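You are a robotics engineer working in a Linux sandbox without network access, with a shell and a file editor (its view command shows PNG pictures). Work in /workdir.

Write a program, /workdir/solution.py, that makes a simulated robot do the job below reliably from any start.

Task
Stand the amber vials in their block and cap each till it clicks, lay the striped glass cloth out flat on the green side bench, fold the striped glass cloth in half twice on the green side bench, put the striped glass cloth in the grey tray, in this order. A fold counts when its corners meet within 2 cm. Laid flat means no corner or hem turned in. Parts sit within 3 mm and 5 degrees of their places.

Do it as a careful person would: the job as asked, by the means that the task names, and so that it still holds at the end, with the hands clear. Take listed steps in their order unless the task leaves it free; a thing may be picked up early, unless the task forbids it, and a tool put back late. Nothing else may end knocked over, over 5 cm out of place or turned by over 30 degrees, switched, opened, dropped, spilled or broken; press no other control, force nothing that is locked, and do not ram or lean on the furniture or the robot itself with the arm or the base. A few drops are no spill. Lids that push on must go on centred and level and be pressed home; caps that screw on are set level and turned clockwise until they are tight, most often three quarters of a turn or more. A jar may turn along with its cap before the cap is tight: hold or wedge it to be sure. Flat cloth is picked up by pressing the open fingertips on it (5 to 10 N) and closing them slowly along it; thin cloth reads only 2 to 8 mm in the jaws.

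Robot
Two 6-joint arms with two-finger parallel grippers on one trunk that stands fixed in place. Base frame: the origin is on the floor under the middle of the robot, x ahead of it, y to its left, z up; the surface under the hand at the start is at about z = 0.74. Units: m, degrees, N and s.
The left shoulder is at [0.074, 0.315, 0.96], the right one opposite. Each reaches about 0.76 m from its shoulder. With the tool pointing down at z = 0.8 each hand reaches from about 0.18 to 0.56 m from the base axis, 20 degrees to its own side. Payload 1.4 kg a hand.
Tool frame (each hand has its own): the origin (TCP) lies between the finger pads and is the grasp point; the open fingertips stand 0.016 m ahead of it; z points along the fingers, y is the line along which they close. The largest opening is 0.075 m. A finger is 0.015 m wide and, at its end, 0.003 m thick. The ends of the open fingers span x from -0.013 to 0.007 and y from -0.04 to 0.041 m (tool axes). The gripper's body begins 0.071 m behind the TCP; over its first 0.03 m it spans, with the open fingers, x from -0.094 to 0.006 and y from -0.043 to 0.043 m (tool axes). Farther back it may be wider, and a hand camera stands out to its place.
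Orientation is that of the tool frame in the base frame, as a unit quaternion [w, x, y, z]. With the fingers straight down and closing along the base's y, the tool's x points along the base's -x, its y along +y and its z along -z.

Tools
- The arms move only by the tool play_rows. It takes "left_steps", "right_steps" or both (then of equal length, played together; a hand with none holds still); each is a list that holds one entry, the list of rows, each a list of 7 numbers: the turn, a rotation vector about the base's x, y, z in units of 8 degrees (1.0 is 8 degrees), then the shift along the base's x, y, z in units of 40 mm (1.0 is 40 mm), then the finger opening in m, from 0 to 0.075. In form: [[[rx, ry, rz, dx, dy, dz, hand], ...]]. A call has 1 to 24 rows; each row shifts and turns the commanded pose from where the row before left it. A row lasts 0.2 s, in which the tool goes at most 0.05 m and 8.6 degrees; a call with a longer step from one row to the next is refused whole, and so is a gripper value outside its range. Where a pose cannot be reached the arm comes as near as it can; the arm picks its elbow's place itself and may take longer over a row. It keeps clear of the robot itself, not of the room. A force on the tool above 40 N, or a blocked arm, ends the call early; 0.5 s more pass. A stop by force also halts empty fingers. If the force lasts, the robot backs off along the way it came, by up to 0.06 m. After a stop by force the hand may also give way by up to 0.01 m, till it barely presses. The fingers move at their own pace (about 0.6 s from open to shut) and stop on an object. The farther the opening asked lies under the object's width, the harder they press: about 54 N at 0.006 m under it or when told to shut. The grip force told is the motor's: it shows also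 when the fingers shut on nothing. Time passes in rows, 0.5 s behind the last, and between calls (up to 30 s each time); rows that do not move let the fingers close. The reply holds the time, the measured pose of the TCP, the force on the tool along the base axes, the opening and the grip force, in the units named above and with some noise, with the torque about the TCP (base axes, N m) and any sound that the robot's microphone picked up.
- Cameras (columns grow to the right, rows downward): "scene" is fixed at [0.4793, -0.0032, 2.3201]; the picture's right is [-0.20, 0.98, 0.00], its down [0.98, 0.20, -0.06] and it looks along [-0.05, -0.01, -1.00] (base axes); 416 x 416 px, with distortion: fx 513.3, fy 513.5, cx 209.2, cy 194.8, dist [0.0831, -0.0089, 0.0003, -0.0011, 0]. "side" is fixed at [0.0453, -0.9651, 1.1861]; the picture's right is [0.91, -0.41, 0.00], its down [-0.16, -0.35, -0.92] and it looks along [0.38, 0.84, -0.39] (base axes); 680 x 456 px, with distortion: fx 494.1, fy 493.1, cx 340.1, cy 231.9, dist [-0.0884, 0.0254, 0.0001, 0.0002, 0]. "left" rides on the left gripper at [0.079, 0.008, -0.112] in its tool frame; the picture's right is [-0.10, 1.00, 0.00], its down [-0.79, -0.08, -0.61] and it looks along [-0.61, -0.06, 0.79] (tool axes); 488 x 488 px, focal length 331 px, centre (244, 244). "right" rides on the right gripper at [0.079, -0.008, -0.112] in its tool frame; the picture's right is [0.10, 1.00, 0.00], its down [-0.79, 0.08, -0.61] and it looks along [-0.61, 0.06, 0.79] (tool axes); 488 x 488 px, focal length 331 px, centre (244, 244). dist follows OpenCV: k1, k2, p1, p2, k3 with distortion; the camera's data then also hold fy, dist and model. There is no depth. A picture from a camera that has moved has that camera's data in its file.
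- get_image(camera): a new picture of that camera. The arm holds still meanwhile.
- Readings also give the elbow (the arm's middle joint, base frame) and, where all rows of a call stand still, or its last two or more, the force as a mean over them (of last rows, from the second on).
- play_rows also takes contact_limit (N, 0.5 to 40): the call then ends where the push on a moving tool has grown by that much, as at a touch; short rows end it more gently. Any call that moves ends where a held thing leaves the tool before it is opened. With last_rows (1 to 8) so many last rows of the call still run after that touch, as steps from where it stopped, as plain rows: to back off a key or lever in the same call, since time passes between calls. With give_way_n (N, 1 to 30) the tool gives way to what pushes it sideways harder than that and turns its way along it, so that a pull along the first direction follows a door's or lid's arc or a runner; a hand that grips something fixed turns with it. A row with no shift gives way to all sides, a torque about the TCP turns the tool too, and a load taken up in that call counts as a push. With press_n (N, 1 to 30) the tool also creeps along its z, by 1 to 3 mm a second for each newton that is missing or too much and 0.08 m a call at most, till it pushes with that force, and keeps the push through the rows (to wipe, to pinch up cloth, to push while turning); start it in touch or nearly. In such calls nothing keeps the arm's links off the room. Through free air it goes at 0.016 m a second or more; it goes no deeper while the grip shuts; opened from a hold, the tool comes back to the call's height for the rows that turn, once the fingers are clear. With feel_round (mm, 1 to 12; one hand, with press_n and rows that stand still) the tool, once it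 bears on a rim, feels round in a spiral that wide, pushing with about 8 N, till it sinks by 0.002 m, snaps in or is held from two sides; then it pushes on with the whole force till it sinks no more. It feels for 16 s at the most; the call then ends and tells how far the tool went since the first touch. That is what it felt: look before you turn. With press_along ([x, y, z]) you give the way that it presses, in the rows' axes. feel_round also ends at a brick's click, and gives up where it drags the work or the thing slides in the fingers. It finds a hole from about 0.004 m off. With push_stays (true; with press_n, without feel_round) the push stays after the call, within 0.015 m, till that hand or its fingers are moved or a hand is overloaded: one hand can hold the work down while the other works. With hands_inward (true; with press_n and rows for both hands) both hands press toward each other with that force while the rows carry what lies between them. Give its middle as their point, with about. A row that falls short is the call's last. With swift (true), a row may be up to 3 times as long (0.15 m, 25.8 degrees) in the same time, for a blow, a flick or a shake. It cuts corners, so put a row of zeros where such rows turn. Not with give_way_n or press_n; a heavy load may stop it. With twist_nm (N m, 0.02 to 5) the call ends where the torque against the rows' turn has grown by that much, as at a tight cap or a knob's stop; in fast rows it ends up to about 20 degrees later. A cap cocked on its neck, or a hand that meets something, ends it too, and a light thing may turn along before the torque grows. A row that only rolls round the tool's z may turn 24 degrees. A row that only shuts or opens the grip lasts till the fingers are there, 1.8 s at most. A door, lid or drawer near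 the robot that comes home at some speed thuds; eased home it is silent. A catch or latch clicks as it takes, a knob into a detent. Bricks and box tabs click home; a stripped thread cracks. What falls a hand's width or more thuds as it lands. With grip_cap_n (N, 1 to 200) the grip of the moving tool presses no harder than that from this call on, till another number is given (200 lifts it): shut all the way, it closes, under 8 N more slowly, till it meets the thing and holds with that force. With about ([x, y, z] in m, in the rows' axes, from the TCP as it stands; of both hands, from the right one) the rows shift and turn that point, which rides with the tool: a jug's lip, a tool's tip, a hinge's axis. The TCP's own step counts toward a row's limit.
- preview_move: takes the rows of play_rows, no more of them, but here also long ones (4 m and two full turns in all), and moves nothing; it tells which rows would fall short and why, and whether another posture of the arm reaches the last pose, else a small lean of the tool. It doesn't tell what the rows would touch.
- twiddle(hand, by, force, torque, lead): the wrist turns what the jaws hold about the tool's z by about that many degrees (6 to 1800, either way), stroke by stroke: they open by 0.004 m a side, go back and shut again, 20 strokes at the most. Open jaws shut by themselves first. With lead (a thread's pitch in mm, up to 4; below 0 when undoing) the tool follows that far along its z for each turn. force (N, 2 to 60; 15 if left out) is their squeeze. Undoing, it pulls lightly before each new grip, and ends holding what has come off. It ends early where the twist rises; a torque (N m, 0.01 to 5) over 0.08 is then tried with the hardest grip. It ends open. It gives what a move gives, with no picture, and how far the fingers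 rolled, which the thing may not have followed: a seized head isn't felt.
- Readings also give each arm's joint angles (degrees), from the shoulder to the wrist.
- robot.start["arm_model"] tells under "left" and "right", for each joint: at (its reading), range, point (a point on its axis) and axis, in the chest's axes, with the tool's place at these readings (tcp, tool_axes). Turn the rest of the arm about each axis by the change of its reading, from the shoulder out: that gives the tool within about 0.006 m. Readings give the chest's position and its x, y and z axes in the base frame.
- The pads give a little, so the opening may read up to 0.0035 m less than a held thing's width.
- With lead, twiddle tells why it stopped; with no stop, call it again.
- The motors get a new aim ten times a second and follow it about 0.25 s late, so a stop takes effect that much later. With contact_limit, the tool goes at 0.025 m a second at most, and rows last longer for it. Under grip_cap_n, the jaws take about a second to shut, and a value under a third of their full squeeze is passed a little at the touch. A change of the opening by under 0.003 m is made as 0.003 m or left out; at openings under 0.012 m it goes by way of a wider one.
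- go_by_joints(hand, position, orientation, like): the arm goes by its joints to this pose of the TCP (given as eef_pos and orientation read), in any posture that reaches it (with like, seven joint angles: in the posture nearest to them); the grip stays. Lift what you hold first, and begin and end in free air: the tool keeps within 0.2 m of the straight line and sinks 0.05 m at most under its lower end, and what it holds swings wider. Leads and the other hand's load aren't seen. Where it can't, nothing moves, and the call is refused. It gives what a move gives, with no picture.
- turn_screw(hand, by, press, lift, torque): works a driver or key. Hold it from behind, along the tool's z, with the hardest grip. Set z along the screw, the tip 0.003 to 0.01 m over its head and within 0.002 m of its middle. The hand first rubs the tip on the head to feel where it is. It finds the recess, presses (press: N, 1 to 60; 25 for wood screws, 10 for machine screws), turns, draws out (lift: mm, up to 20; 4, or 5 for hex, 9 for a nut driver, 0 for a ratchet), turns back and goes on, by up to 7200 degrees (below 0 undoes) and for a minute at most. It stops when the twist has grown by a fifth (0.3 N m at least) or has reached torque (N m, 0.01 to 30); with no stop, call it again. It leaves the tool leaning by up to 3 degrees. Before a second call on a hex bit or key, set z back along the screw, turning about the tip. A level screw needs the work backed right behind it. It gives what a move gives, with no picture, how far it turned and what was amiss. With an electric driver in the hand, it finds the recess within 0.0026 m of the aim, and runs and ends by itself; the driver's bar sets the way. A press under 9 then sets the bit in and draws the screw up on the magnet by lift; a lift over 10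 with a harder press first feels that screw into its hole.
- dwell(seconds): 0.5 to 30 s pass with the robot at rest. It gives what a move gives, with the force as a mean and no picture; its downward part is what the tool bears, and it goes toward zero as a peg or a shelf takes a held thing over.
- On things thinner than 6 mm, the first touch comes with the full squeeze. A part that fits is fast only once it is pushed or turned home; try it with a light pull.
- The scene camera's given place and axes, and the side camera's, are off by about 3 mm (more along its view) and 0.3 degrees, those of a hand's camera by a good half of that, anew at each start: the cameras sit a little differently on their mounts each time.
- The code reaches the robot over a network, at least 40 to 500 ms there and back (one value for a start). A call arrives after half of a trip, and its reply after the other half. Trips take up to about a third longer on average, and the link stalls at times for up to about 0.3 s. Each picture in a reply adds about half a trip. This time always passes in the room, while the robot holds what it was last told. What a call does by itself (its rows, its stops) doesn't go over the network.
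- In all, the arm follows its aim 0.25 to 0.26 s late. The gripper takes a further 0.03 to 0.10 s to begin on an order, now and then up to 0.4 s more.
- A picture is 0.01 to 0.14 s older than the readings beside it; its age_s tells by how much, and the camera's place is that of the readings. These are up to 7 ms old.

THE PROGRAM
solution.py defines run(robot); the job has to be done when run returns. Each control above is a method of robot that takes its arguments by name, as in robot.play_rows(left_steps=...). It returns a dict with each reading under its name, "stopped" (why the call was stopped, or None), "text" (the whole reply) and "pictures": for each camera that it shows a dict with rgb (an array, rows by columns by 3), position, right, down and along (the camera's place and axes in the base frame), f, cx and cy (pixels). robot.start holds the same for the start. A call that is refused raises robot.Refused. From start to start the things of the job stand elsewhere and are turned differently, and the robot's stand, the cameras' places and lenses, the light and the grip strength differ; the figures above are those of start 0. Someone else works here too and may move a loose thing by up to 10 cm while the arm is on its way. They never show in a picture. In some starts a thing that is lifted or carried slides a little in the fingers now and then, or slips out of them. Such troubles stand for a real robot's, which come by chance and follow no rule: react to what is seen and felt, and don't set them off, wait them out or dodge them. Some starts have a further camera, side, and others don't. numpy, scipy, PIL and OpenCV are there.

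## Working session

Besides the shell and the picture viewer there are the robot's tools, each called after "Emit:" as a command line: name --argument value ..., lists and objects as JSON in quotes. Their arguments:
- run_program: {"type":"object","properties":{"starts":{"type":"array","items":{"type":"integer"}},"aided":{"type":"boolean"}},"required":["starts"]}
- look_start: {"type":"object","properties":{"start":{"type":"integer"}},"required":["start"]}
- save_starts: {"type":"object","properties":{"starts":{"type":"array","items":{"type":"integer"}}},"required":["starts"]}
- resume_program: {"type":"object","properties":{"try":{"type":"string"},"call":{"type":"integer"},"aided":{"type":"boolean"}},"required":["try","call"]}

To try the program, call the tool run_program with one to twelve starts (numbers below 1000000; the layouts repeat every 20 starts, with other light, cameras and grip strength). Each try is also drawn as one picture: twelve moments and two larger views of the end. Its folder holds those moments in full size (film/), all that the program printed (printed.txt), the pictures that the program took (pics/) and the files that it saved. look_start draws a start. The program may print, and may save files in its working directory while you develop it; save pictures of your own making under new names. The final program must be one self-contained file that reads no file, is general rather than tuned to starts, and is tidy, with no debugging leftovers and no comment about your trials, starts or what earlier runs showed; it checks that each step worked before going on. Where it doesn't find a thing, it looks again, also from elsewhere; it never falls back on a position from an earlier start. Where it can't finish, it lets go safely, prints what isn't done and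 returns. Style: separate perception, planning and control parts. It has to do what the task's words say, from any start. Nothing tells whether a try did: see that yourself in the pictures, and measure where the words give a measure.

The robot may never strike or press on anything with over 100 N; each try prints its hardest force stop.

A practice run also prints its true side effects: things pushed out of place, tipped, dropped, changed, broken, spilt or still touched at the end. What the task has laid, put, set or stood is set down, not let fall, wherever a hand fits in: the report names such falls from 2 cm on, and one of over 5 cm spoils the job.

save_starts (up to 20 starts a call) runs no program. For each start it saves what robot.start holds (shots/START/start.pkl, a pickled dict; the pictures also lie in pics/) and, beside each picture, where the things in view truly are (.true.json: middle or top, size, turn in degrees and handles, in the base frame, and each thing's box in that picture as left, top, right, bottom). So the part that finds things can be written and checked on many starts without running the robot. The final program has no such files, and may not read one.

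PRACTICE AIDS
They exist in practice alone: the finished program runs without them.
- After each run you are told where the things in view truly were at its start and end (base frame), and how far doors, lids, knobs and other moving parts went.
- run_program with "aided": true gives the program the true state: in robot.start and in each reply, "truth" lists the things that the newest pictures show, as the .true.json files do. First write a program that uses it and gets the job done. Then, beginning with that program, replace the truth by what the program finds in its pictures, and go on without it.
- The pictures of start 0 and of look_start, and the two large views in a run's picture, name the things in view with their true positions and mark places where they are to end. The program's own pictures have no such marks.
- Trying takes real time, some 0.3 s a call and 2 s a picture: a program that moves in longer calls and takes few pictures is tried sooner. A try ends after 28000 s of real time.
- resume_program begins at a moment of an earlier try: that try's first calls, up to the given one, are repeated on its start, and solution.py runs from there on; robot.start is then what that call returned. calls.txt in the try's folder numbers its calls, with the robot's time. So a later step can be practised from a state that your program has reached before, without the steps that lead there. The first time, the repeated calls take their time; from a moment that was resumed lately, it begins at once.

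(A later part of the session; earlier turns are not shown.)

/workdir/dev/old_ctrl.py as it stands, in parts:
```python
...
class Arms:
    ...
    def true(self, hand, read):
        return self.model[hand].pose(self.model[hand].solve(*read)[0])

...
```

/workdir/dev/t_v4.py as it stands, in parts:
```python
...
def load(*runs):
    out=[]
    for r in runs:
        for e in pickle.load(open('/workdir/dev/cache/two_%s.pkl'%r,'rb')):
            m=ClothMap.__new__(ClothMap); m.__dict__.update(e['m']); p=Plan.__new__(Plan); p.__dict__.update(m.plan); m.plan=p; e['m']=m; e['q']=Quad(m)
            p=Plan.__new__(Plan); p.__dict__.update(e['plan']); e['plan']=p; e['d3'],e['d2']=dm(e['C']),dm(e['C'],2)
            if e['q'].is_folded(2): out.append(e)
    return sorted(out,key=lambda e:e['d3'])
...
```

```bash
cd /workdir; cat src/d_ctrl.py; cat dev/e33.py; cat dev/t_v4.py dev/t_v3.py dev/dry.py; grep -n "def tool_axes" -A14 src/*.py
```

```text
# =====================================================================================================
# Control
# =====================================================================================================

ROW_SHIFT, ROW_TURN, ROW_TIME, ROWS_PER_CALL = 0.04, 8.0, 0.2, 24
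JOINT_STIFFNESS = vec(80, 80, 80, 10, 10, 10)


class Trouble(Exception):
    """A step that did not work."""


class Friction:
    """How far an arm's joints trail their command: by an offset, and by a lag against the way each last moved."""

    def __init__(self):
        self.state = np.column_stack([np.zeros(6), np.radians([0.18, 0.8, 0.55, 0.4, 0.35, 0.3])])
        self.doubt = np.tile(np.diag(np.radians([0.3, 0.1]) ** 2), (6, 1, 1))
        self.side = np.zeros(6)

    def commands(self, at, command, path):
        """Joint commands with which joints that stand at these angles follow the path."""
        commands = []
        for wanted in path:
            moving = np.abs(wanted - at) > np.radians(0.06)
            self.side, at = np.where(moving, np.sign(wanted - at), self.side), np.where(moving, wanted, at)
            command = np.where(moving, wanted + self.state[:, 0] + self.side * self.state[:, 1], command)
            commands.append(command)
        return commands

    def blur(self, degrees):
        self.doubt[:, 0, 0] += np.radians(degrees) ** 2

    def learn(self, trail):
        for j in np.nonzero(self.side)[0]:
            slope = vec(1, self.side[j])
            gain = self.doubt[j] @ slope / (slope @ self.doubt[j] @ slope + np.radians(0.18) ** 2)
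            self.state[j] += gain * (trail[j] - slope @ self.state[j])
            self.doubt[j] += np.diag(np.radians([0.04, 0.01]) ** 2) - np.outer(gain, slope @ self.doubt[j])


class Arms:
    """Moves the two hands. All poses are true ones; the arm models turn them into the robot's own."""

    def __init__(self, robot):
        self.robot, self.reading, self.heard = robot, robot.start, ""
        self.model = {h: ArmModel(robot.start, h) for h in HANDS}
        self.friction = {h: Friction() for h in HANDS}
        self.told = {h: self.read(h) for h in HANDS}
        self.goal = {h: self.pose(h) for h in HANDS}
        self.jaws = {h: OPEN for h in HANDS}

    def read(self, hand):
        w, x, y, z = self.reading[hand + "_orientation"]
        return np.array(self.reading[hand + "_eef_pos"], float), Rotation.from_quat([x, y, z, w]).as_matrix()

    def joints(self, hand):
        return self.model[hand].solve(*self.read(hand))[0]

    def pose(self, hand):
        return self.model[hand].pose(self.joints(hand))

    def opening(self, hand):
        return float(self.reading[hand + "_opening"])

    def force(self, hand):
        return np.array(self.reading.get(hand + "_mean force", self.reading[hand + "_force"]), float)

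    def picture(self, camera, **options):
        picture = self.robot.get_image(camera=camera)["pictures"][camera]
        return HandView(picture, self.model[camera], self.opening(camera), **options) if camera in HANDS else View(picture)

    def send(self, tracks, **options):
        """Plays one commanded (position, axes, opening) per row and hand. Tells why it stopped, if it did."""
        rows, paths = {h: [] for h in tracks}, {h: [self.told[h]] for h in tracks}
        for row in zip(*tracks.values()):
            steps = {h: (rotvec(R @ paths[h][-1][1].T), p - paths[h][-1][0]) for h, (p, R, _) in zip(tracks, row)}
            longest = max(max(np.degrees(norm(turn)) / 8.5, norm(shift) / 0.049) for turn, shift in steps.values())
            parts = int(longest) + 1
            for (hand, (turn, shift)), (_, _, jaws) in list(zip(steps.items(), row)) * parts:
                values = *np.degrees(turn) / parts / ROW_TURN, *shift / parts / ROW_SHIFT, np.clip(jaws, 0, OPEN)
                rows[hand].append([round(float(v), 6) for v in values])
                paths[hand].append((paths[hand][-1][0] + shift / parts, rot(turn / parts) @ paths[hand][-1][1]))
        count, self.heard = len(next(iter(rows.values()))), ""
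        size = int(np.ceil(count / np.ceil(count / ROWS_PER_CALL)))
        for first in range(0, count, size):
            try:
                self.reading = self.robot.play_rows(**{h + "_steps": [rows[h][first:first + size]] for h in rows}, **options)
            except self.robot.Refused as refusal:
                self.relax(*rows)
                return str(refusal)
            self.heard += self.reading["text"]
            for hand in rows:
                self.jaws[hand], self.told[hand] = rows[hand][first:first + size][-1][6], paths[hand][first:first + size + 1][-1]
            stopped = self.reading["stopped"] or next((key for key in self.reading if "out of reach" in key), None)
            if stopped:
                self.relax(*rows)
                return stopped
        return None

    def relax(self, *hands):
        """Makes the pose that a hand has got to its command and its goal, so that it no longer presses or pulls."""
        for hand in hands:
            at, self.told[hand] = self.reading, self.read(hand)
            try:
                self.reading = self.robot.go_by_joints(hand=hand, position=at[hand + "_eef_pos"],
                                                       orientation=at[hand + "_orientation"], like=at[hand + "_joint angles"])
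            except self.robot.Refused:
                self.friction[hand].blur(1.0)
            self.goal[hand], self.friction[hand].side = self.pose(hand), np.zeros(6)

    def follow(self, tracks, **options):
        """Leads the hands along true (position, axes, opening) rows, allowing for the joints' friction."""
        commanded = {}
        for hand, track in tracks.items():
            model, path = self.model[hand], [self.model[hand].joints(p, R) for p, R, _ in track]
            commands = self.friction[hand].commands(self.joints(hand), model.solve(*self.told[hand])[0], path)
            commanded[hand] = [(*model.forward(q), row[2]) for q, row in zip(commands, track)]
            self.friction[hand].blur(0.1 * min(norm(path[-1] - self.joints(hand)), 1.0))
            self.goal[hand] = track[-1][:2]
        return self.send(commanded, **options)

    def through(self, stations, speed=0.2, **options):
        """Moves through stations, each {hand: (position, axes[, opening])}; the hands arrive together."""
        return self.follow(plan_rows(self.model, self.goal, self.jaws, stations, speed), **options)

    def move(self, hand, p, R=None, jaws=None, **options):
        R = self.goal[hand][1] if R is None else R
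        return self.through([{hand: (p, R, self.jaws[hand] if jaws is None else jaws)}], **options)

    def shift(self, hand, by, **options):
        return self.move(hand, self.goal[hand][0] + by, **options)

    def hold(self, jaws, rows=1, **options):
        """Keeps the commands and sets the {hand: opening}."""
        return self.send({h: [(*self.told[h], jaws[h])] * rows for h in jaws}, **options)

    def settle(self, *hands, within=0.001, tries=2):
        """Brings hands that are in free air closer to their goals."""
        for attempt in range(tries + 1):
            tracks = {}
            for hand in hands:
                self.friction[hand].learn(self.model[hand].solve(*self.told[hand])[0] - self.joints(hand))
                (p, R), (goal, axes) = self.pose(hand), self.goal[hand]
                if norm(p - goal) > within or norm(rotvec(R @ axes.T)) > 12 * within:
                    tracks[hand] = [(goal, axes, self.jaws[hand])]
            if not tracks or attempt == tries or self.follow(tracks):
                return

    def lead(self, hand, force):
        """By how much the joints' commands must lead the joints for this force at the TCP."""
        points, axes, tcp, _ = self.model[hand].chain(self.joints(hand))
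        return np.cross(axes, tcp - points) @ force / JOINT_STIFFNESS

    def push(self, forces, rows=4):
        """Adds {hand: force} to what the hands exert."""
        tracks = {}
        for hand, force in forces.items():
            model, lead = self.model[hand], self.lead(hand, force)
            told = model.solve(*self.told[hand])[0]
            tracks[hand] = [(*model.forward(told + lead * min(k / rows, 1)), self.jaws[hand]) for k in range(1, rows + 2)]
        return self.send(tracks)

    def feel_down(self, hand, newtons):
        """Presses what is held down and feels round until it sinks."""
        if not self.hold({hand: self.jaws[hand]}, rows=2, press_n=newtons, press_along=[0, 0, -1], feel_round=5):
            self.relax(hand)
import traceback
RNG=np.random.default_rng(START)
class Late(Exception): pass
def now(): return [l[2]['t'] for l in _R[0].log if l[2].get('t') is not None][-1]
LIMIT=[1e9]
PATHS=dict(A=((.25,.076,14),(.5,.12,28),(.75,.08,41),(.92,.042,51),(1,.011,55)),B=OPT['path'],
           C=((.08,.035,25),(.2,.05,65),(.35,.065,80),(.6,.09,80),(.8,.07,70),(.93,.04,58),(1,.011,55)))
NIPS=list(RNG.permutation([.048,.06,.072]))+list(RNG.permutation([.048,.06,.072]))*3; WAYS=list(RNG.permutation(list('BCBCA')))*4
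def draw(real):
    w,p,a=float(NIPS.pop(0)),str(WAYS.pop(0)),float(RNG.choice([0,.015])); OPT.update(nip=w,path=PATHS[p],ahead=a); note('FOLD 2' if real else 'TRIAL',w,p,a)
def vary(tag,g):
    if tag=='stow': return note('STOW')
    if tag=='fold_lengthwise': return note('FOLD 1')
    if tag=='fold_across': return draw(True)
    if now()>LIMIT[0]: raise Late()
    if tag=='iron': return note('IRON',g)
    note('V',tag,dict(side=int(g.side),merit=round(float(g.merit),1),m=[round(float(t.match),2) for t in g.tips.values()]))
def tell_quad(q): note('Q %.2f'%q.seen.area,np.round(q.sides*1e3),np.round(q.matches,2),'%.0f %.0f'%(q.bulge*1e3,q.dent*1e3),'flat' if q.is_flat(.8) else '')
_done=SpreadPlan.is_done
def is_done(self,quad):
    _done(self,quad); return quad.is_flat(np.interp(self.open_looks,(1,3,5),(.75,.6,.2))) or quad.is_open() and (now()>LIMIT[0]-100 or self.open_looks>5)
SpreadPlan.is_done=is_done
def trial(C,quad):
    draw(False)
    tips, hand, (edge, inward), (hem, back) = C.tips, "left", quad.end(-1, OPT["ahead"]), quad.end(1, OPT["ahead"])
    nip = Nip(C.models[hand], edge, inward)
    tips.pinch({hand: nip.place}, nip.wide, OPT["press"], nip.sweep)
    truth('nipped',hand)
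    start = shifted(nip.place, nip.sweep)
    end = vec(*(hem + (nip.depth - OPT["bias"]) * back), bearing(-back) - 90, start[4], 0)
    note("  nip", np.round(edge * 1e3), np.round(hem * 1e3), np.round(start, 3), np.round(end, 3)); mark_places({0: end})
    *path, last = plan_turnover(start, end)
    tips.carry(*[{hand: place} for place in path], speed=0.11)
    C.arms.settle(hand, within=0.002)
    offset = edge_offset(C.arms.picture(hand), hem, back); tell('over'); note("  offset %.1f" % (offset * 1e3))
    tips.carry({hand: shifted(last, 0.5 * offset * back + 0.004 * AHEAD)}, speed=0.1)
    C.arms.settle(hand, within=0.002); note("  at", np.round((tips.tip(hand) - end[:3]) * 1e3))
    pose=gaze(C.models['right'],at_height(hem+.22*back+.03*AHEAD,BENCH_Z),.42,0,0,110)
    if pose is not None:
        C.arms.through([{'right':pose}],speed=.22); C.arms.hold({'right':OPEN},rows=3); v=C.arms.picture('right')
        plan=Plan(hem[:2]-(.14,.3),hem[:2]+(.14,.06),.001); im=mosaic([v],plan)[:280,:360].copy(); T,c=cloth_truth()
        for k,p in enumerate([] if T is None else T): cv2.circle(im,tuple(np.clip(plan.index(p)[::-1],-99,1999).astype(int).tolist()),7,(0,255,255) if k in(1,2) else (255,0,255),1)
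        cv2.imwrite('c%04d.jpg'%_R[0].n,im); tell('held')
    tips.park('right')
    tips.carry(*[{hand: place} for place in path[::-1]],{hand:shifted(start,.025*UP-.004*inward)},{hand:shifted(start,.01*UP-.012*inward)}, speed=0.12)
    tips.rub({hand:shifted(start,-.008*inward)},0.0,nip.wide,5.0,-nip.sweep)
def go(R):
    W=Workplace(R); W.calibrate()
    if not os.environ.get('DRY'): V=VialWork(W); V.run(); note('VIALS',V.filled,V.unclicked,now())
    cloth(ClothWork(W))
def cloth(C):
    C.TIME_ALLOWED=1e5; t0=now(); LIMIT[0]=t0+600; crashes=0; trials=4; quad=None
    try:
      while True:
        try:
            note('CYCLE',now()); C.make_room(); quad=C.spread()
            quad=C.repeat(C.fold_lengthwise,quad,lambda quad: quad.is_flat(0.55)); note('  mismatch %.2f'%quad.mismatch(1))
            while trials and quad.is_folded(1) and now()<t0+620:
                trials-=1; C.attempt(trial,C,quad); quad=C.look('left'); note('  mismatch %.2f'%quad.mismatch(1))
            if quad.is_folded(1):
                quad=C.repeat(C.fold_across,quad,lambda quad: quad.is_folded(1) and quad.mismatch(1) < 1.5); note('  mismatch %.2f'%quad.mismatch(2))
            if now()>t0+570: break
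            LIMIT[0]=now()+400
        except Late: raise
        except Trouble as t:
            note('TROUBLE',t); C.let_go()
            if now()>t0+600: break
        except Exception:
            note('CRASH',traceback.format_exc()); crashes+=1
            if crashes>3: break
            C.let_go()
      if quad is not None and quad.is_folded(2):
        quad=C.repeat(C.stow,quad,lambda quad: quad.is_folded(2) and not C.is_stowed(quad)); note('  mismatch %.2f'%quad.mismatch(2))
    except Late: pass
    for mover in (C.tray,C.block): note('BACK',mover.name,any(C.attempt(C.put_back,mover) for _ in range(2)))
    C.tips.park(*HANDS); truth('end',None)
exec(open('/workdir/dev/rp.py').read())
dm=lambda c,k=3:int(1e3*max(np.linalg.norm((a-b)[:k]) for a in c for b in c))
def load(*runs):
    out=[]
    for r in runs:
        for e in pickle.load(open('/workdir/dev/cache/two_%s.pkl'%r,'rb')):
            m=ClothMap.__new__(ClothMap); m.__dict__.update(e['m']); p=Plan.__new__(Plan); p.__dict__.update(m.plan); m.plan=p; e['m']=m; e['q']=Quad(m)
            p=Plan.__new__(Plan); p.__dict__.update(e['plan']); e['plan']=p; e['d3'],e['d2']=dm(e['C']),dm(e['C'],2)
            if e['q'].is_folded(2): out.append(e)
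    return sorted(out,key=lambda e:e['d3'])
if __name__=='__main__':
    E=load(*sys.argv[1:]); ims=[]
    for e in E:
        im=e['im'][10:215,130:295].copy()
        for p in e['C']: cv2.circle(im,tuple((e['plan'].index(p)[::-1]-(130,10)).astype(int).tolist()),3,(255,0,0),1)
        cv2.putText(im,'%s %d/%d %.1f'%(e['id'],e['d3'],e['d2'],e['q'].mismatch(2)),(1,12),0,.42,(0,0,0),3); cv2.putText(im,'%s %d/%d %.1f'%(e['id'],e['d3'],e['d2'],e['q'].mismatch(2)),(1,12),0,.42,(0,255,255),1); ims.append(im)
    cv2.imwrite('/workdir/dev/m0.png',grid(ims[:54],9)); print(len(E))
# collects twice-folded looks: ClothMap + truth -> dev/cache/two_RUN.pkl
exec(open('/workdir/dev/looks.py').read().split("if __name__")[0])
import re
for run in sys.argv[1:]:
    out=[]
    for d in sorted(glob.glob('/workdir/runs/%s_start*'%run)):
        if not os.path.exists(d+'/looks.pkl'): continue
        tags={}; st=None
        for l in open(d+'/note.txt',errors='ignore'):
            if l.startswith(('FOLD','STOW','BRUSH','V ','TRIAL','IRON')): st=l[:6].strip()
            if l.startswith('T look'): tags[int(l.split()[3])]=st
        E=[e for e in pickle.load(open(d+'/looks.pkl','rb')) if tags.get(e['n']) in('FOLD 2','STOW','STOW 5','STOW 4','BRUSH') and e['C'] is not None and np.ptp(e['C'],axis=0).max()<.15]
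        if not E: continue
        W,R=replayed(d)
        for e in E:
            S=W.survey; S.tray.pose,S.block.pose=e['tray'],e['block']; vs=[R.view(k,W.models) for k in e['ns']]
            m=ClothMap(vs,S)
            if not m.found() or S.tray.covers(m.outline,TRAY_SIZE,0.015).sum()>25: m=ClothMap(vs,S,in_tray=True)
            if not m.found(): continue
            c=m.cells.mean(0); plan=Plan(c[:2]-(.11,.15),c[:2]+(.11,.15),.001); m.survey=None
            out.append(dict(id='%s:%d'%(d[-3:],e['n']),tag=tags[e['n']][:4],C=e['C'],m=m.__dict__,im=mosaic(vs,plan,.746)[:220,:300],plan=plan.__dict__))
            out[-1]['m']['plan']=m.plan.__dict__
    pickle.dump(out,open('/workdir/dev/cache/two_%s.pkl'%run,'wb')); print(run,len(out))
# kinematic dry run of the cloth primitives with a painted cloth
exec(open('/workdir/dev/rp.py').read())
import json,traceback
def truth(*a): pass
def show(*a): pass
def mark_places(*a): pass
exec(open('/workdir/dev/keep.py').read())
def gap(P,o): return keep(M,P)
def vary(*a): pass
def closed(*a): pass
def closeup(*a): pass
def hanging(*a): pass
LENGTHS=[]
CC=[0]
if os.environ.get('NOTE'):
    def note(*a):
        if a[0].strip()==os.environ['NOTE']: print(*a[1:],end='; ')
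CAL=pickle.load(open('/workdir/runs/016_start4/cal.pkl','rb'))
class Bot:
    class Refused(Exception): pass
    def __init__(s):
        s.start=CAL['start']; s.r=dict(s.start); s.r['t']=0; s.M={h:ArmModel(s.start,h) for h in HANDS}; s.poly=None; s.W=None; s.bad=[]; s.taut=.55; globals()['M']=s.M; s.gap=(999,''); s.trunk=(999,''); s.lean=0
    def play_rows(s,**k):
        r=s.r=dict(s.r,stopped=None,text=''); tr={}
        for h in HANDS:
            if h+'_steps' not in k: continue
            tr[h]=[]
            w,x,y,z=r[h+'_orientation']; Rm=Rotation.from_quat([x,y,z,w]).as_matrix(); p=np.array(r[h+'_eef_pos'])
            for row in k[h+'_steps'][0]:
                p=p+np.array(row[3:6])*.04; Rm=rot(np.radians(np.array(row[:3])*8))@Rm
                tr[h].append((p,Rm))
                if s.M[h].solve(p,Rm)[1]<-.3: s.bad.append((h,np.round(p,2).tolist(),round(s.M[h].solve(p,Rm)[1],1)))
            x,y,z,w=Rotation.from_matrix(Rm).as_quat(); r[h+'_orientation']=[w,x,y,z]; r[h+'_eef_pos']=p; r[h+'_opening']=max(row[6],.004)
        n=len(next(iter(tr.values())))
        for i in list(range(0,n,2))+[n-1]:
            P={h:tr[h][i] if h in tr else (np.array(r[h+'_eef_pos']),Rotation.from_quat(np.roll(r[h+'_orientation'],-1)).as_matrix()) for h in HANDS}
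            g=gap(P,max(r['left_opening'],r['right_opening'])); who='@'+'/'.join('%s%d'%(f.name[:4],f.lineno) for f in traceback.extract_stack() if 'e_ucloth' in f.filename)[-16:]+':%d/%d'%(i,n)
            s.gap=min(s.gap,(g[0],g[1]+who))
            for p,Rm in P.values():
                b=p-.245*Rm[:,2]; s.trunk=min(s.trunk,(int(1e3*np.hypot(b[0],max(abs(b[1])-.08,0))),who)); s.lean=max(s.lean,int(np.degrees(np.arccos(-Rm[2,2]))))
        r['t']+=.2*len(next(v for n,v in k.items() if 'steps' in n)[0])+.8
        return r
    def go_by_joints(s,**k): return s.r
    def get_image(s,camera):
        if camera=='scene': return dict(s.r,pictures={camera:dict(rgb=np.full((416,416,3),(110,150,118),np.uint8),position=(.48,0,2.3),right=(0,1,0),down=(1,0,0),along=(0,0,-1),f=513,cx=208,cy=208)})
        A=s.W.arms; m=A.model[camera]; p,Rm=A.read(camera); ax=Rm@m.seat[1]
        pic=dict(rgb=np.full((488,488,3),(110,150,118),np.uint8),position=p+Rm@m.seat[0],right=ax[:,0],down=ax[:,1],along=ax[:,2],f=331,cx=244,cy=244)
        v=HandView(pic,m,.075); (c,sx,sy,psi)=s.poly
        P=v.on_plane(np.stack(np.meshgrid(np.arange(488),np.arange(488)),-1),.742)-c; P=P@rot([0,0,np.radians(psi)]); ins=(abs(P[...,0])<sx/2)&(abs(P[...,1])<sy/2)
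        pic['rgb'][ins]=(200,190,180); pic['rgb'][ins&((P[...,0]+sx/2)%.056<.009)]=(160,50,45)
        return dict(s.r,pictures={camera:pic})
def setup(k):
    T=json.load(open(glob.glob('/workdir/shots/%d/**/*scene*.true.json'%k,recursive=True)[0])); T=T if isinstance(T,list) else T.get('things',T)
    g=lambda n:[t for t in T if n in t['name']][-1]; c=lambda t:np.array(t.get('centre',t.get('top')))
    B=Bot(); W=B.W=Workplace(B); S=W.survey=Survey(W.models); b,t=g('block'),g('tray')
    turn=lambda t:np.radians(([v for n,v in t.items() if 'turn' in n or 'yaw' in n][0]+90+90)%180-90)
    S.bench.put((c(b)[0]-.2,0,0)); S.block.put((*c(b)[:2],turn(b))); S.tray.put((*c(t)[:2],turn(t))); S.ends=(c(b)[1]-1.06,c(b)[1]+.32)
    Mover.find=lambda s:None
    return B,W,ClothWork(W)
def attempt(B,name,f):
    B.bad=[]; t=B.r['t']; B.gap=(999,''); B.trunk=(999,''); B.lean=0
    try: f(); res=''
    except Trouble as e: res='TROUBLE %s'%e
    except Exception: res=traceback.format_exc()[-600:]
    return ' %s %ds g%d%s t%d%s l%d %s%s'%(name,B.r['t']-t,*(B.gap if B.gap[0]<12 else (B.gap[0],'')),*(B.trunk if B.trunk[0]<195 else (B.trunk[0],'')),B.lean,res,B.bad[:1] or '')
FLIP=[False]
def tell_quad(q): pass
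def vial_gap(B,W):
    return 0
if __name__=='__main__':
  for k in [int(a) for a in sys.argv[1:]]:
    B,W,C=setup(k); out=[]; CC[0]=C
    def lookq(c,sx,sy,psi=0,y=None): B.poly=(c,sx,sy,psi); return C.look(y and "left")
    ap=C.tips.apart; C.tips.apart=lambda:min(ap(),B.taut)
    def act(kind,c,sx,sy,taut=9,side=0):
        m=lookq(c,sx,sy).seen; B.taut=taut
        G=single_grasps(m,W.models) if kind=='hang' else [g for g in edge_grasps(m) if g.side==side]
        if kind=='deep':
            for g in G: g.tips['left'].match=.3
        P=SpreadPlan(W.models); P.wide=.045; ch=P.best_of(G,C.room())
        if ch is None: raise Trouble('no grasp %d'%len(G))
        if kind=='hang': B.poly=(vec(.43,0,BENCH_Z),.1,.2,0)
        C.hang(*ch,.045) if kind=='hang' else C.spread_by(*ch,.045); B.taut=9
    out.append(attempt(B,'room',C.make_room))
    def apex(self,held):
        t=copy.copy(self.tips[0]) if self.found() else Tip.__new__(Tip); t.point=held+.46*direction(-55); t.long=direction(125); t.short=direction(-145); t.inward=unit(t.long+t.short); t.match=.9; B.taut=.43; return t
    ClothMap.end_of_upper_hem=apex
    if not os.environ.get('FOLDS'):
        for y in (.1,-.1): out.append(attempt(B,'hang',lambda:act('hang',C.spot(y,y),.18,.25,.55)))
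        for n in (1,-1): out.append(attempt(B,'edge%d'%n,lambda:act('edge',C.spot(),.336,.474,.43,n)))
        def unf(c,sx,sy):
            P=SpreadPlan(W.models); g,pl=P.choose(lookq(c,sx,sy),C.room()); assert P.wide<.04; B.taut=.43 if len(pl)>1 else .55; LENGTHS[:]=[.555]
            C.hang(g,pl,P.wide) if len(pl)==1 else C.spread_by(g,pl,P.wide); B.taut=9
        out.append(attempt(B,'unf1',lambda:unf(C.crease+(.07,0,0),.168,.474))); out.append(attempt(B,'unf2',lambda:unf(C.crease+(.07,.118,0),.174,.237)))
        q=lookq(C.spot(),.336,.474)
        for n in range(4): out.append(attempt(B,'tw%d'%n,lambda:C.smooth_corner(*q.true_corner(n))))
    out.append(attempt(B,'f1',lambda:C.fold_lengthwise(lookq(C.spot(),.336,.474))))
    mid=C.crease+(.07,0,0)
    if os.environ.get('TRIAL'):
        class _L: n=0
        _R=[_L]; START=1; tell=lambda *a:None; cloth_truth=lambda:(None,None); mosaic=lambda v,p:np.zeros((400,400,3),np.uint8); _v,_t,_d=vary,tell_quad,SpreadPlan.is_done
        exec(open('/workdir/dev/e33.py').read()); vary,tell_quad,SpreadPlan.is_done=_v,_t,_d; os.chdir('/tmp')
        for i in range(5): out.append(attempt(B,'\ntrial'+WAYS[0],lambda:trial(C,lookq(mid,.168,.474,0,.1))))
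    out.append(attempt(B,'f2',lambda:C.fold_across(lookq(mid,.168,.474,0,.1))))
    out.append(attempt(B,'stow',lambda:C.stow(lookq(mid+(0,.118,0),.174,.237,0,.1))))
    out.append(attempt(B,'lookt',lambda:C.look('right')))
    if k%2: out.append(attempt(B,'room2',C.make_room))
    out.append(attempt(B,'back',lambda:(C.put_back(C.tray),C.put_back(C.block))))
    print(k,'edge %.2f mid %.2f'%(C.edge,C.centre[1]),'|'.join(out),flush=True)
src/a_geom.py:70:def tool_axes(heading, tilt=0.0, roll=0.0):
src/a_geom.py-71-    """Fingers down, swung by tilt toward the heading (where the hand camera looks), rolled about the heading."""
src/a_geom.py-72-    h, t, r = np.radians([heading, tilt, roll])
src/a_geom.py-73-    return rot([0, 0, h]) @ rot([r, 0, 0]) @ rot([0, -t, 0]) @ DOWN
src/a_geom.py-74-
src/a_geom.py-75-
src/a_geom.py-76-class Kinematics:
src/a_geom.py-77-    """One arm's joint chain, from the arm model that the robot reports."""
src/a_geom.py-78-
src/a_geom.py-79-    def __init__(self, model, chest):
src/a_geom.py-80-        used = [0, 1, 3, 4, 5, 6]
src/a_geom.py-81-        points = np.array(model["point"], float)[used] + chest
src/a_geom.py-82-        axes = np.array([unit(model["axis"][i]) for i in used])
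src/a_geom.py-83-        tcp, R = np.array(model["tcp"], float) + chest, np.array(model["tool_axes"], float).T
src/a_geom.py-84-        for j, angle in enumerate(np.radians(np.array(model["at"])[used])):
```

```bash
cd /workdir; sed -n 1,110p src/e_job.py; echo ...; grep -n "def run" -A60 src/e_job.py | tail -75; sed -n 1,22p src/a_geom.py; python3 - <<'E'
import json,glob
for k in range(20):
    T=json.load(open(glob.glob('/workdir/shots/%d/**/*scene*.true.json'%k,recursive=True)[0])); T=T if isinstance(T,list) else T.get('things',T)
    b=[t for t in T if 'block' in t['name']][-1]; print(k,[round(v,2) for v in b.get('centre',b.get('top'))[:2]],end='; ')
E
grep -n "BLOCK_SIZE.*=\|BLOCK_TOP.*=" src/*.py | head -3
```

```text
# =====================================================================================================
# The job: getting to know the bench
# =====================================================================================================

CRUISE = BENCH_Z + 0.085


class Workplace:
    """The arms, and what is known of the bench."""

    def __init__(self, robot):
        self.arms = Arms(robot)
        self.models, self.survey, self.fixed_views = self.arms.model, None, []
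        self.fixed_cameras = [name for name in ("scene", "side") if name in robot.start["pictures"]]

    def look(self, poses):
        poses = {hand: pose for hand, pose in poses.items() if pose is not None}
        if poses:
            self.arms.through([poses], speed=0.22)
        return [self.arms.picture(hand) for hand in poses]

    def lookouts(self, outward=45, heading=45):
        return {hand: lookout(self.models[hand], outward, heading) for hand in HANDS}

    def find_landmarks(self, survey):
        views = self.fixed_views = [self.arms.picture(name) for name in self.fixed_cameras]
        for edge in map(find_bench_edge, views):
            if survey.bench.pose is None and edge is not None:
                survey.bench.put((edge, 0.0, 0.0))
        for mark, shape in ((survey.block, (BLOCK_SIZE, BLOCK_TOP, range(-30, 31, 10))),
                            (survey.tray, (TRAY_SIZE, TRAY_TOP - 0.01, range(-45, 46, 5)))):
            (score, pose), view = max(((find_box(view, *shape), view) for view in views), key=lambda match: match[0][0])
            if mark.pose is None and score > 0.6:
                mark.put(pose)
                mark.follow(view, (3, 2))
                mark.put(mark.pose)

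    def take_survey(self):
        """Finds the landmarks, and the arms' errors from pictures of them. Tells whether all pictures agree."""
        survey = Survey(self.models)
        for outward, heading in ((45, 45), (0, 0), (-25, -35), (80, 80)):
            if outward < 80 or len(survey.landmarks()) < 3:
                survey.views += self.look(self.lookouts(outward, heading))
            if len(survey.landmarks()) < 3:
                self.find_landmarks(survey)
        if len(survey.landmarks()) < 3:
            return False
        block, tray, close = at_height(survey.block.pose, BLOCK_TOP), at_height(survey.tray.pose, TRAY_TOP), []
        for turn, tilt, distance in ((0, -8, 0.26), (50, 5, 0.25), (0, 30, 0.28), (-50, 5, 0.25), (0, 5, 0.33)):
            close += self.look({"left": gaze(self.models["left"], block, distance, turn, tilt),
                                "right": gaze(self.models["right"], tray, distance + 0.13, -turn, tilt, 140)})
        survey.views += close
        for hand in HANDS:
            self.models[hand].errors[:] = ArmModel.USUAL
            survey.tips[hand] = find_fingertips(survey.views_of(hand))
            survey.align_wrist(hand)
        survey.adjust((18, 14, 10, 10, 6, 4, 3))
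        survey.ends = find_bench_ends(survey.views + self.fixed_views, survey.bench.pose[0])
        self.survey, self.arms.goal = survey, {hand: self.arms.pose(hand) for hand in HANDS}
        shares = [(survey.block if view.model is self.models["left"] else survey.tray).agreement(view) for view in close]
        note("survey", np.round(shares, 2), survey.block.pose, survey.tray.pose, survey.bench.pose[0], survey.ends)
        return min(shares) > 0.3

    def calibrate(self):
        if not any(self.take_survey() for _ in range(3)) and self.survey is None:
            raise Trouble("the bench, the block or the tray was not found")
        self.arms.through([{"right": self.lookouts()["right"]}])


# =====================================================================================================
# The job: vials and caps
# =====================================================================================================

HOLE_FLOOR, CAP_OVERLAP = BLOCK_TOP - 0.016, 0.010
HOLES = range(4)


class VialWork:
    """Stands the vials in the block and caps them."""

    def __init__(self, place):
        self.arms, self.survey, self.block = place.arms, place.survey, place.survey.block
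        self.hand, self.model, self.parts = "left", place.models["left"], Parts(place.survey)
        self.filled, self.unclicked, self.held = {VIAL: set(), CAP: set()}, set(), None
        self.heap = heap_posts(self.survey.views + place.fixed_views, self.survey)
        for view in self.survey.views:
            self.parts.notice(view)

    def seat(self, kind, number):
        """Where the foot of a part is to end."""
        z = HOLE_FLOOR + (VIAL.height - CAP_OVERLAP if kind is CAP else 0.0)
        return self.block.placed(at_height(hole_centres()[number], z))

    def room(self, but=None):
        slab = self.block.placed([(x, y, 0) for x in np.linspace(-0.019, 0.019, 4) for y in np.linspace(-0.079, 0.079, 14)])
        posts = [(x, y, 0.009, BLOCK_TOP) for x, y, _ in slab] + self.heap + self.parts.posts(but)
        posts += [(x, y, 0.008, TRAY_TOP) for x, y, _ in self.survey.tray.placed(rectangle(TRAY_SIZE, 0, 0.02, 0)[0])]
        posts += [(*self.seat(kind, number)[:2], kind.radius, self.seat(kind, number)[2] + kind.height)
                  for kind, numbers in self.filled.items() for number in numbers if number != but]
        return Room(posts, self.survey)

    def across(self):
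        return float(np.degrees(self.block.pose[2]))

    def travel(self, p, R, jaws=None, grip=None):
        """Goes up, over and down to a pose, high enough for the hand and what it holds."""
        arms, hand = self.arms, self.hand
        (start, axes), cloud = arms.goal[hand], hand_cloud(self.model, OPEN)
...
361:    def run(self):
362-        for kind in (VIAL, CAP):
363-            for _ in range(18):
364-                if not self.waiting(kind):
365-                    break
366-                try:
367-                    self.place(kind, self.waiting(kind)[0])
368-                    if not self.waiting(kind):
369-                        self.inspect(kind)
370-                except Trouble as trouble:
371-                    note("TROUBLE", trouble, self.arms.opening(self.hand))
372-                    dbg(self.arms.picture(self.hand), [], 'trouble')
373-                    self.recover()
import copy
from functools import cached_property

import cv2
import numpy as np
from scipy import ndimage
from scipy.optimize import least_squares, linear_sum_assignment
from scipy.spatial.transform import Rotation

# =====================================================================================================
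# Geometry and kinematics
# =====================================================================================================

HANDS = ("left", "right")
BENCH_Z = 0.74
OPEN = 0.075
UP = np.array([0.0, 0.0, 1.0])
DOWN = np.diag([-1.0, 1.0, -1.0])
MOST_ELBOW_BEND = 144.0

# The balls (x, y, z, radius in mm) round the upper arm, the forearm, the wrist and the hand that the arms keep apart.
ARM_BALLS = (((41, 0, 156, 50), (13, -1, 250, 62)),
0 [0.44, 0.38]; 1 [0.44, 0.38]; 2 [0.39, 0.38]; 3 [0.44, 0.18]; 4 [0.44, 0.33]; 5 [0.34, 0.28]; 6 [0.49, 0.28]; 7 [0.39, 0.23]; 8 [0.39, 0.53]; 9 [0.39, 0.23]; 10 [0.39, 0.63]; 11 [0.44, 0.28]; 12 [0.39, 0.33]; 13 [0.49, 0.13]; 14 [0.39, 0.38]; 15 [0.44, 0.38]; 16 [0.44, 0.48]; 17 [0.44, 0.48]; 18 [0.49, 0.38]; 19 [0.44, 0.38]; src/b_survey.py:8:BLOCK_SIZE, BLOCK_TOP, HOLE_PITCH, HOLE_RADIUS = (0.0525, 0.1724), BENCH_Z + 0.022, 0.0418, 0.0128
```

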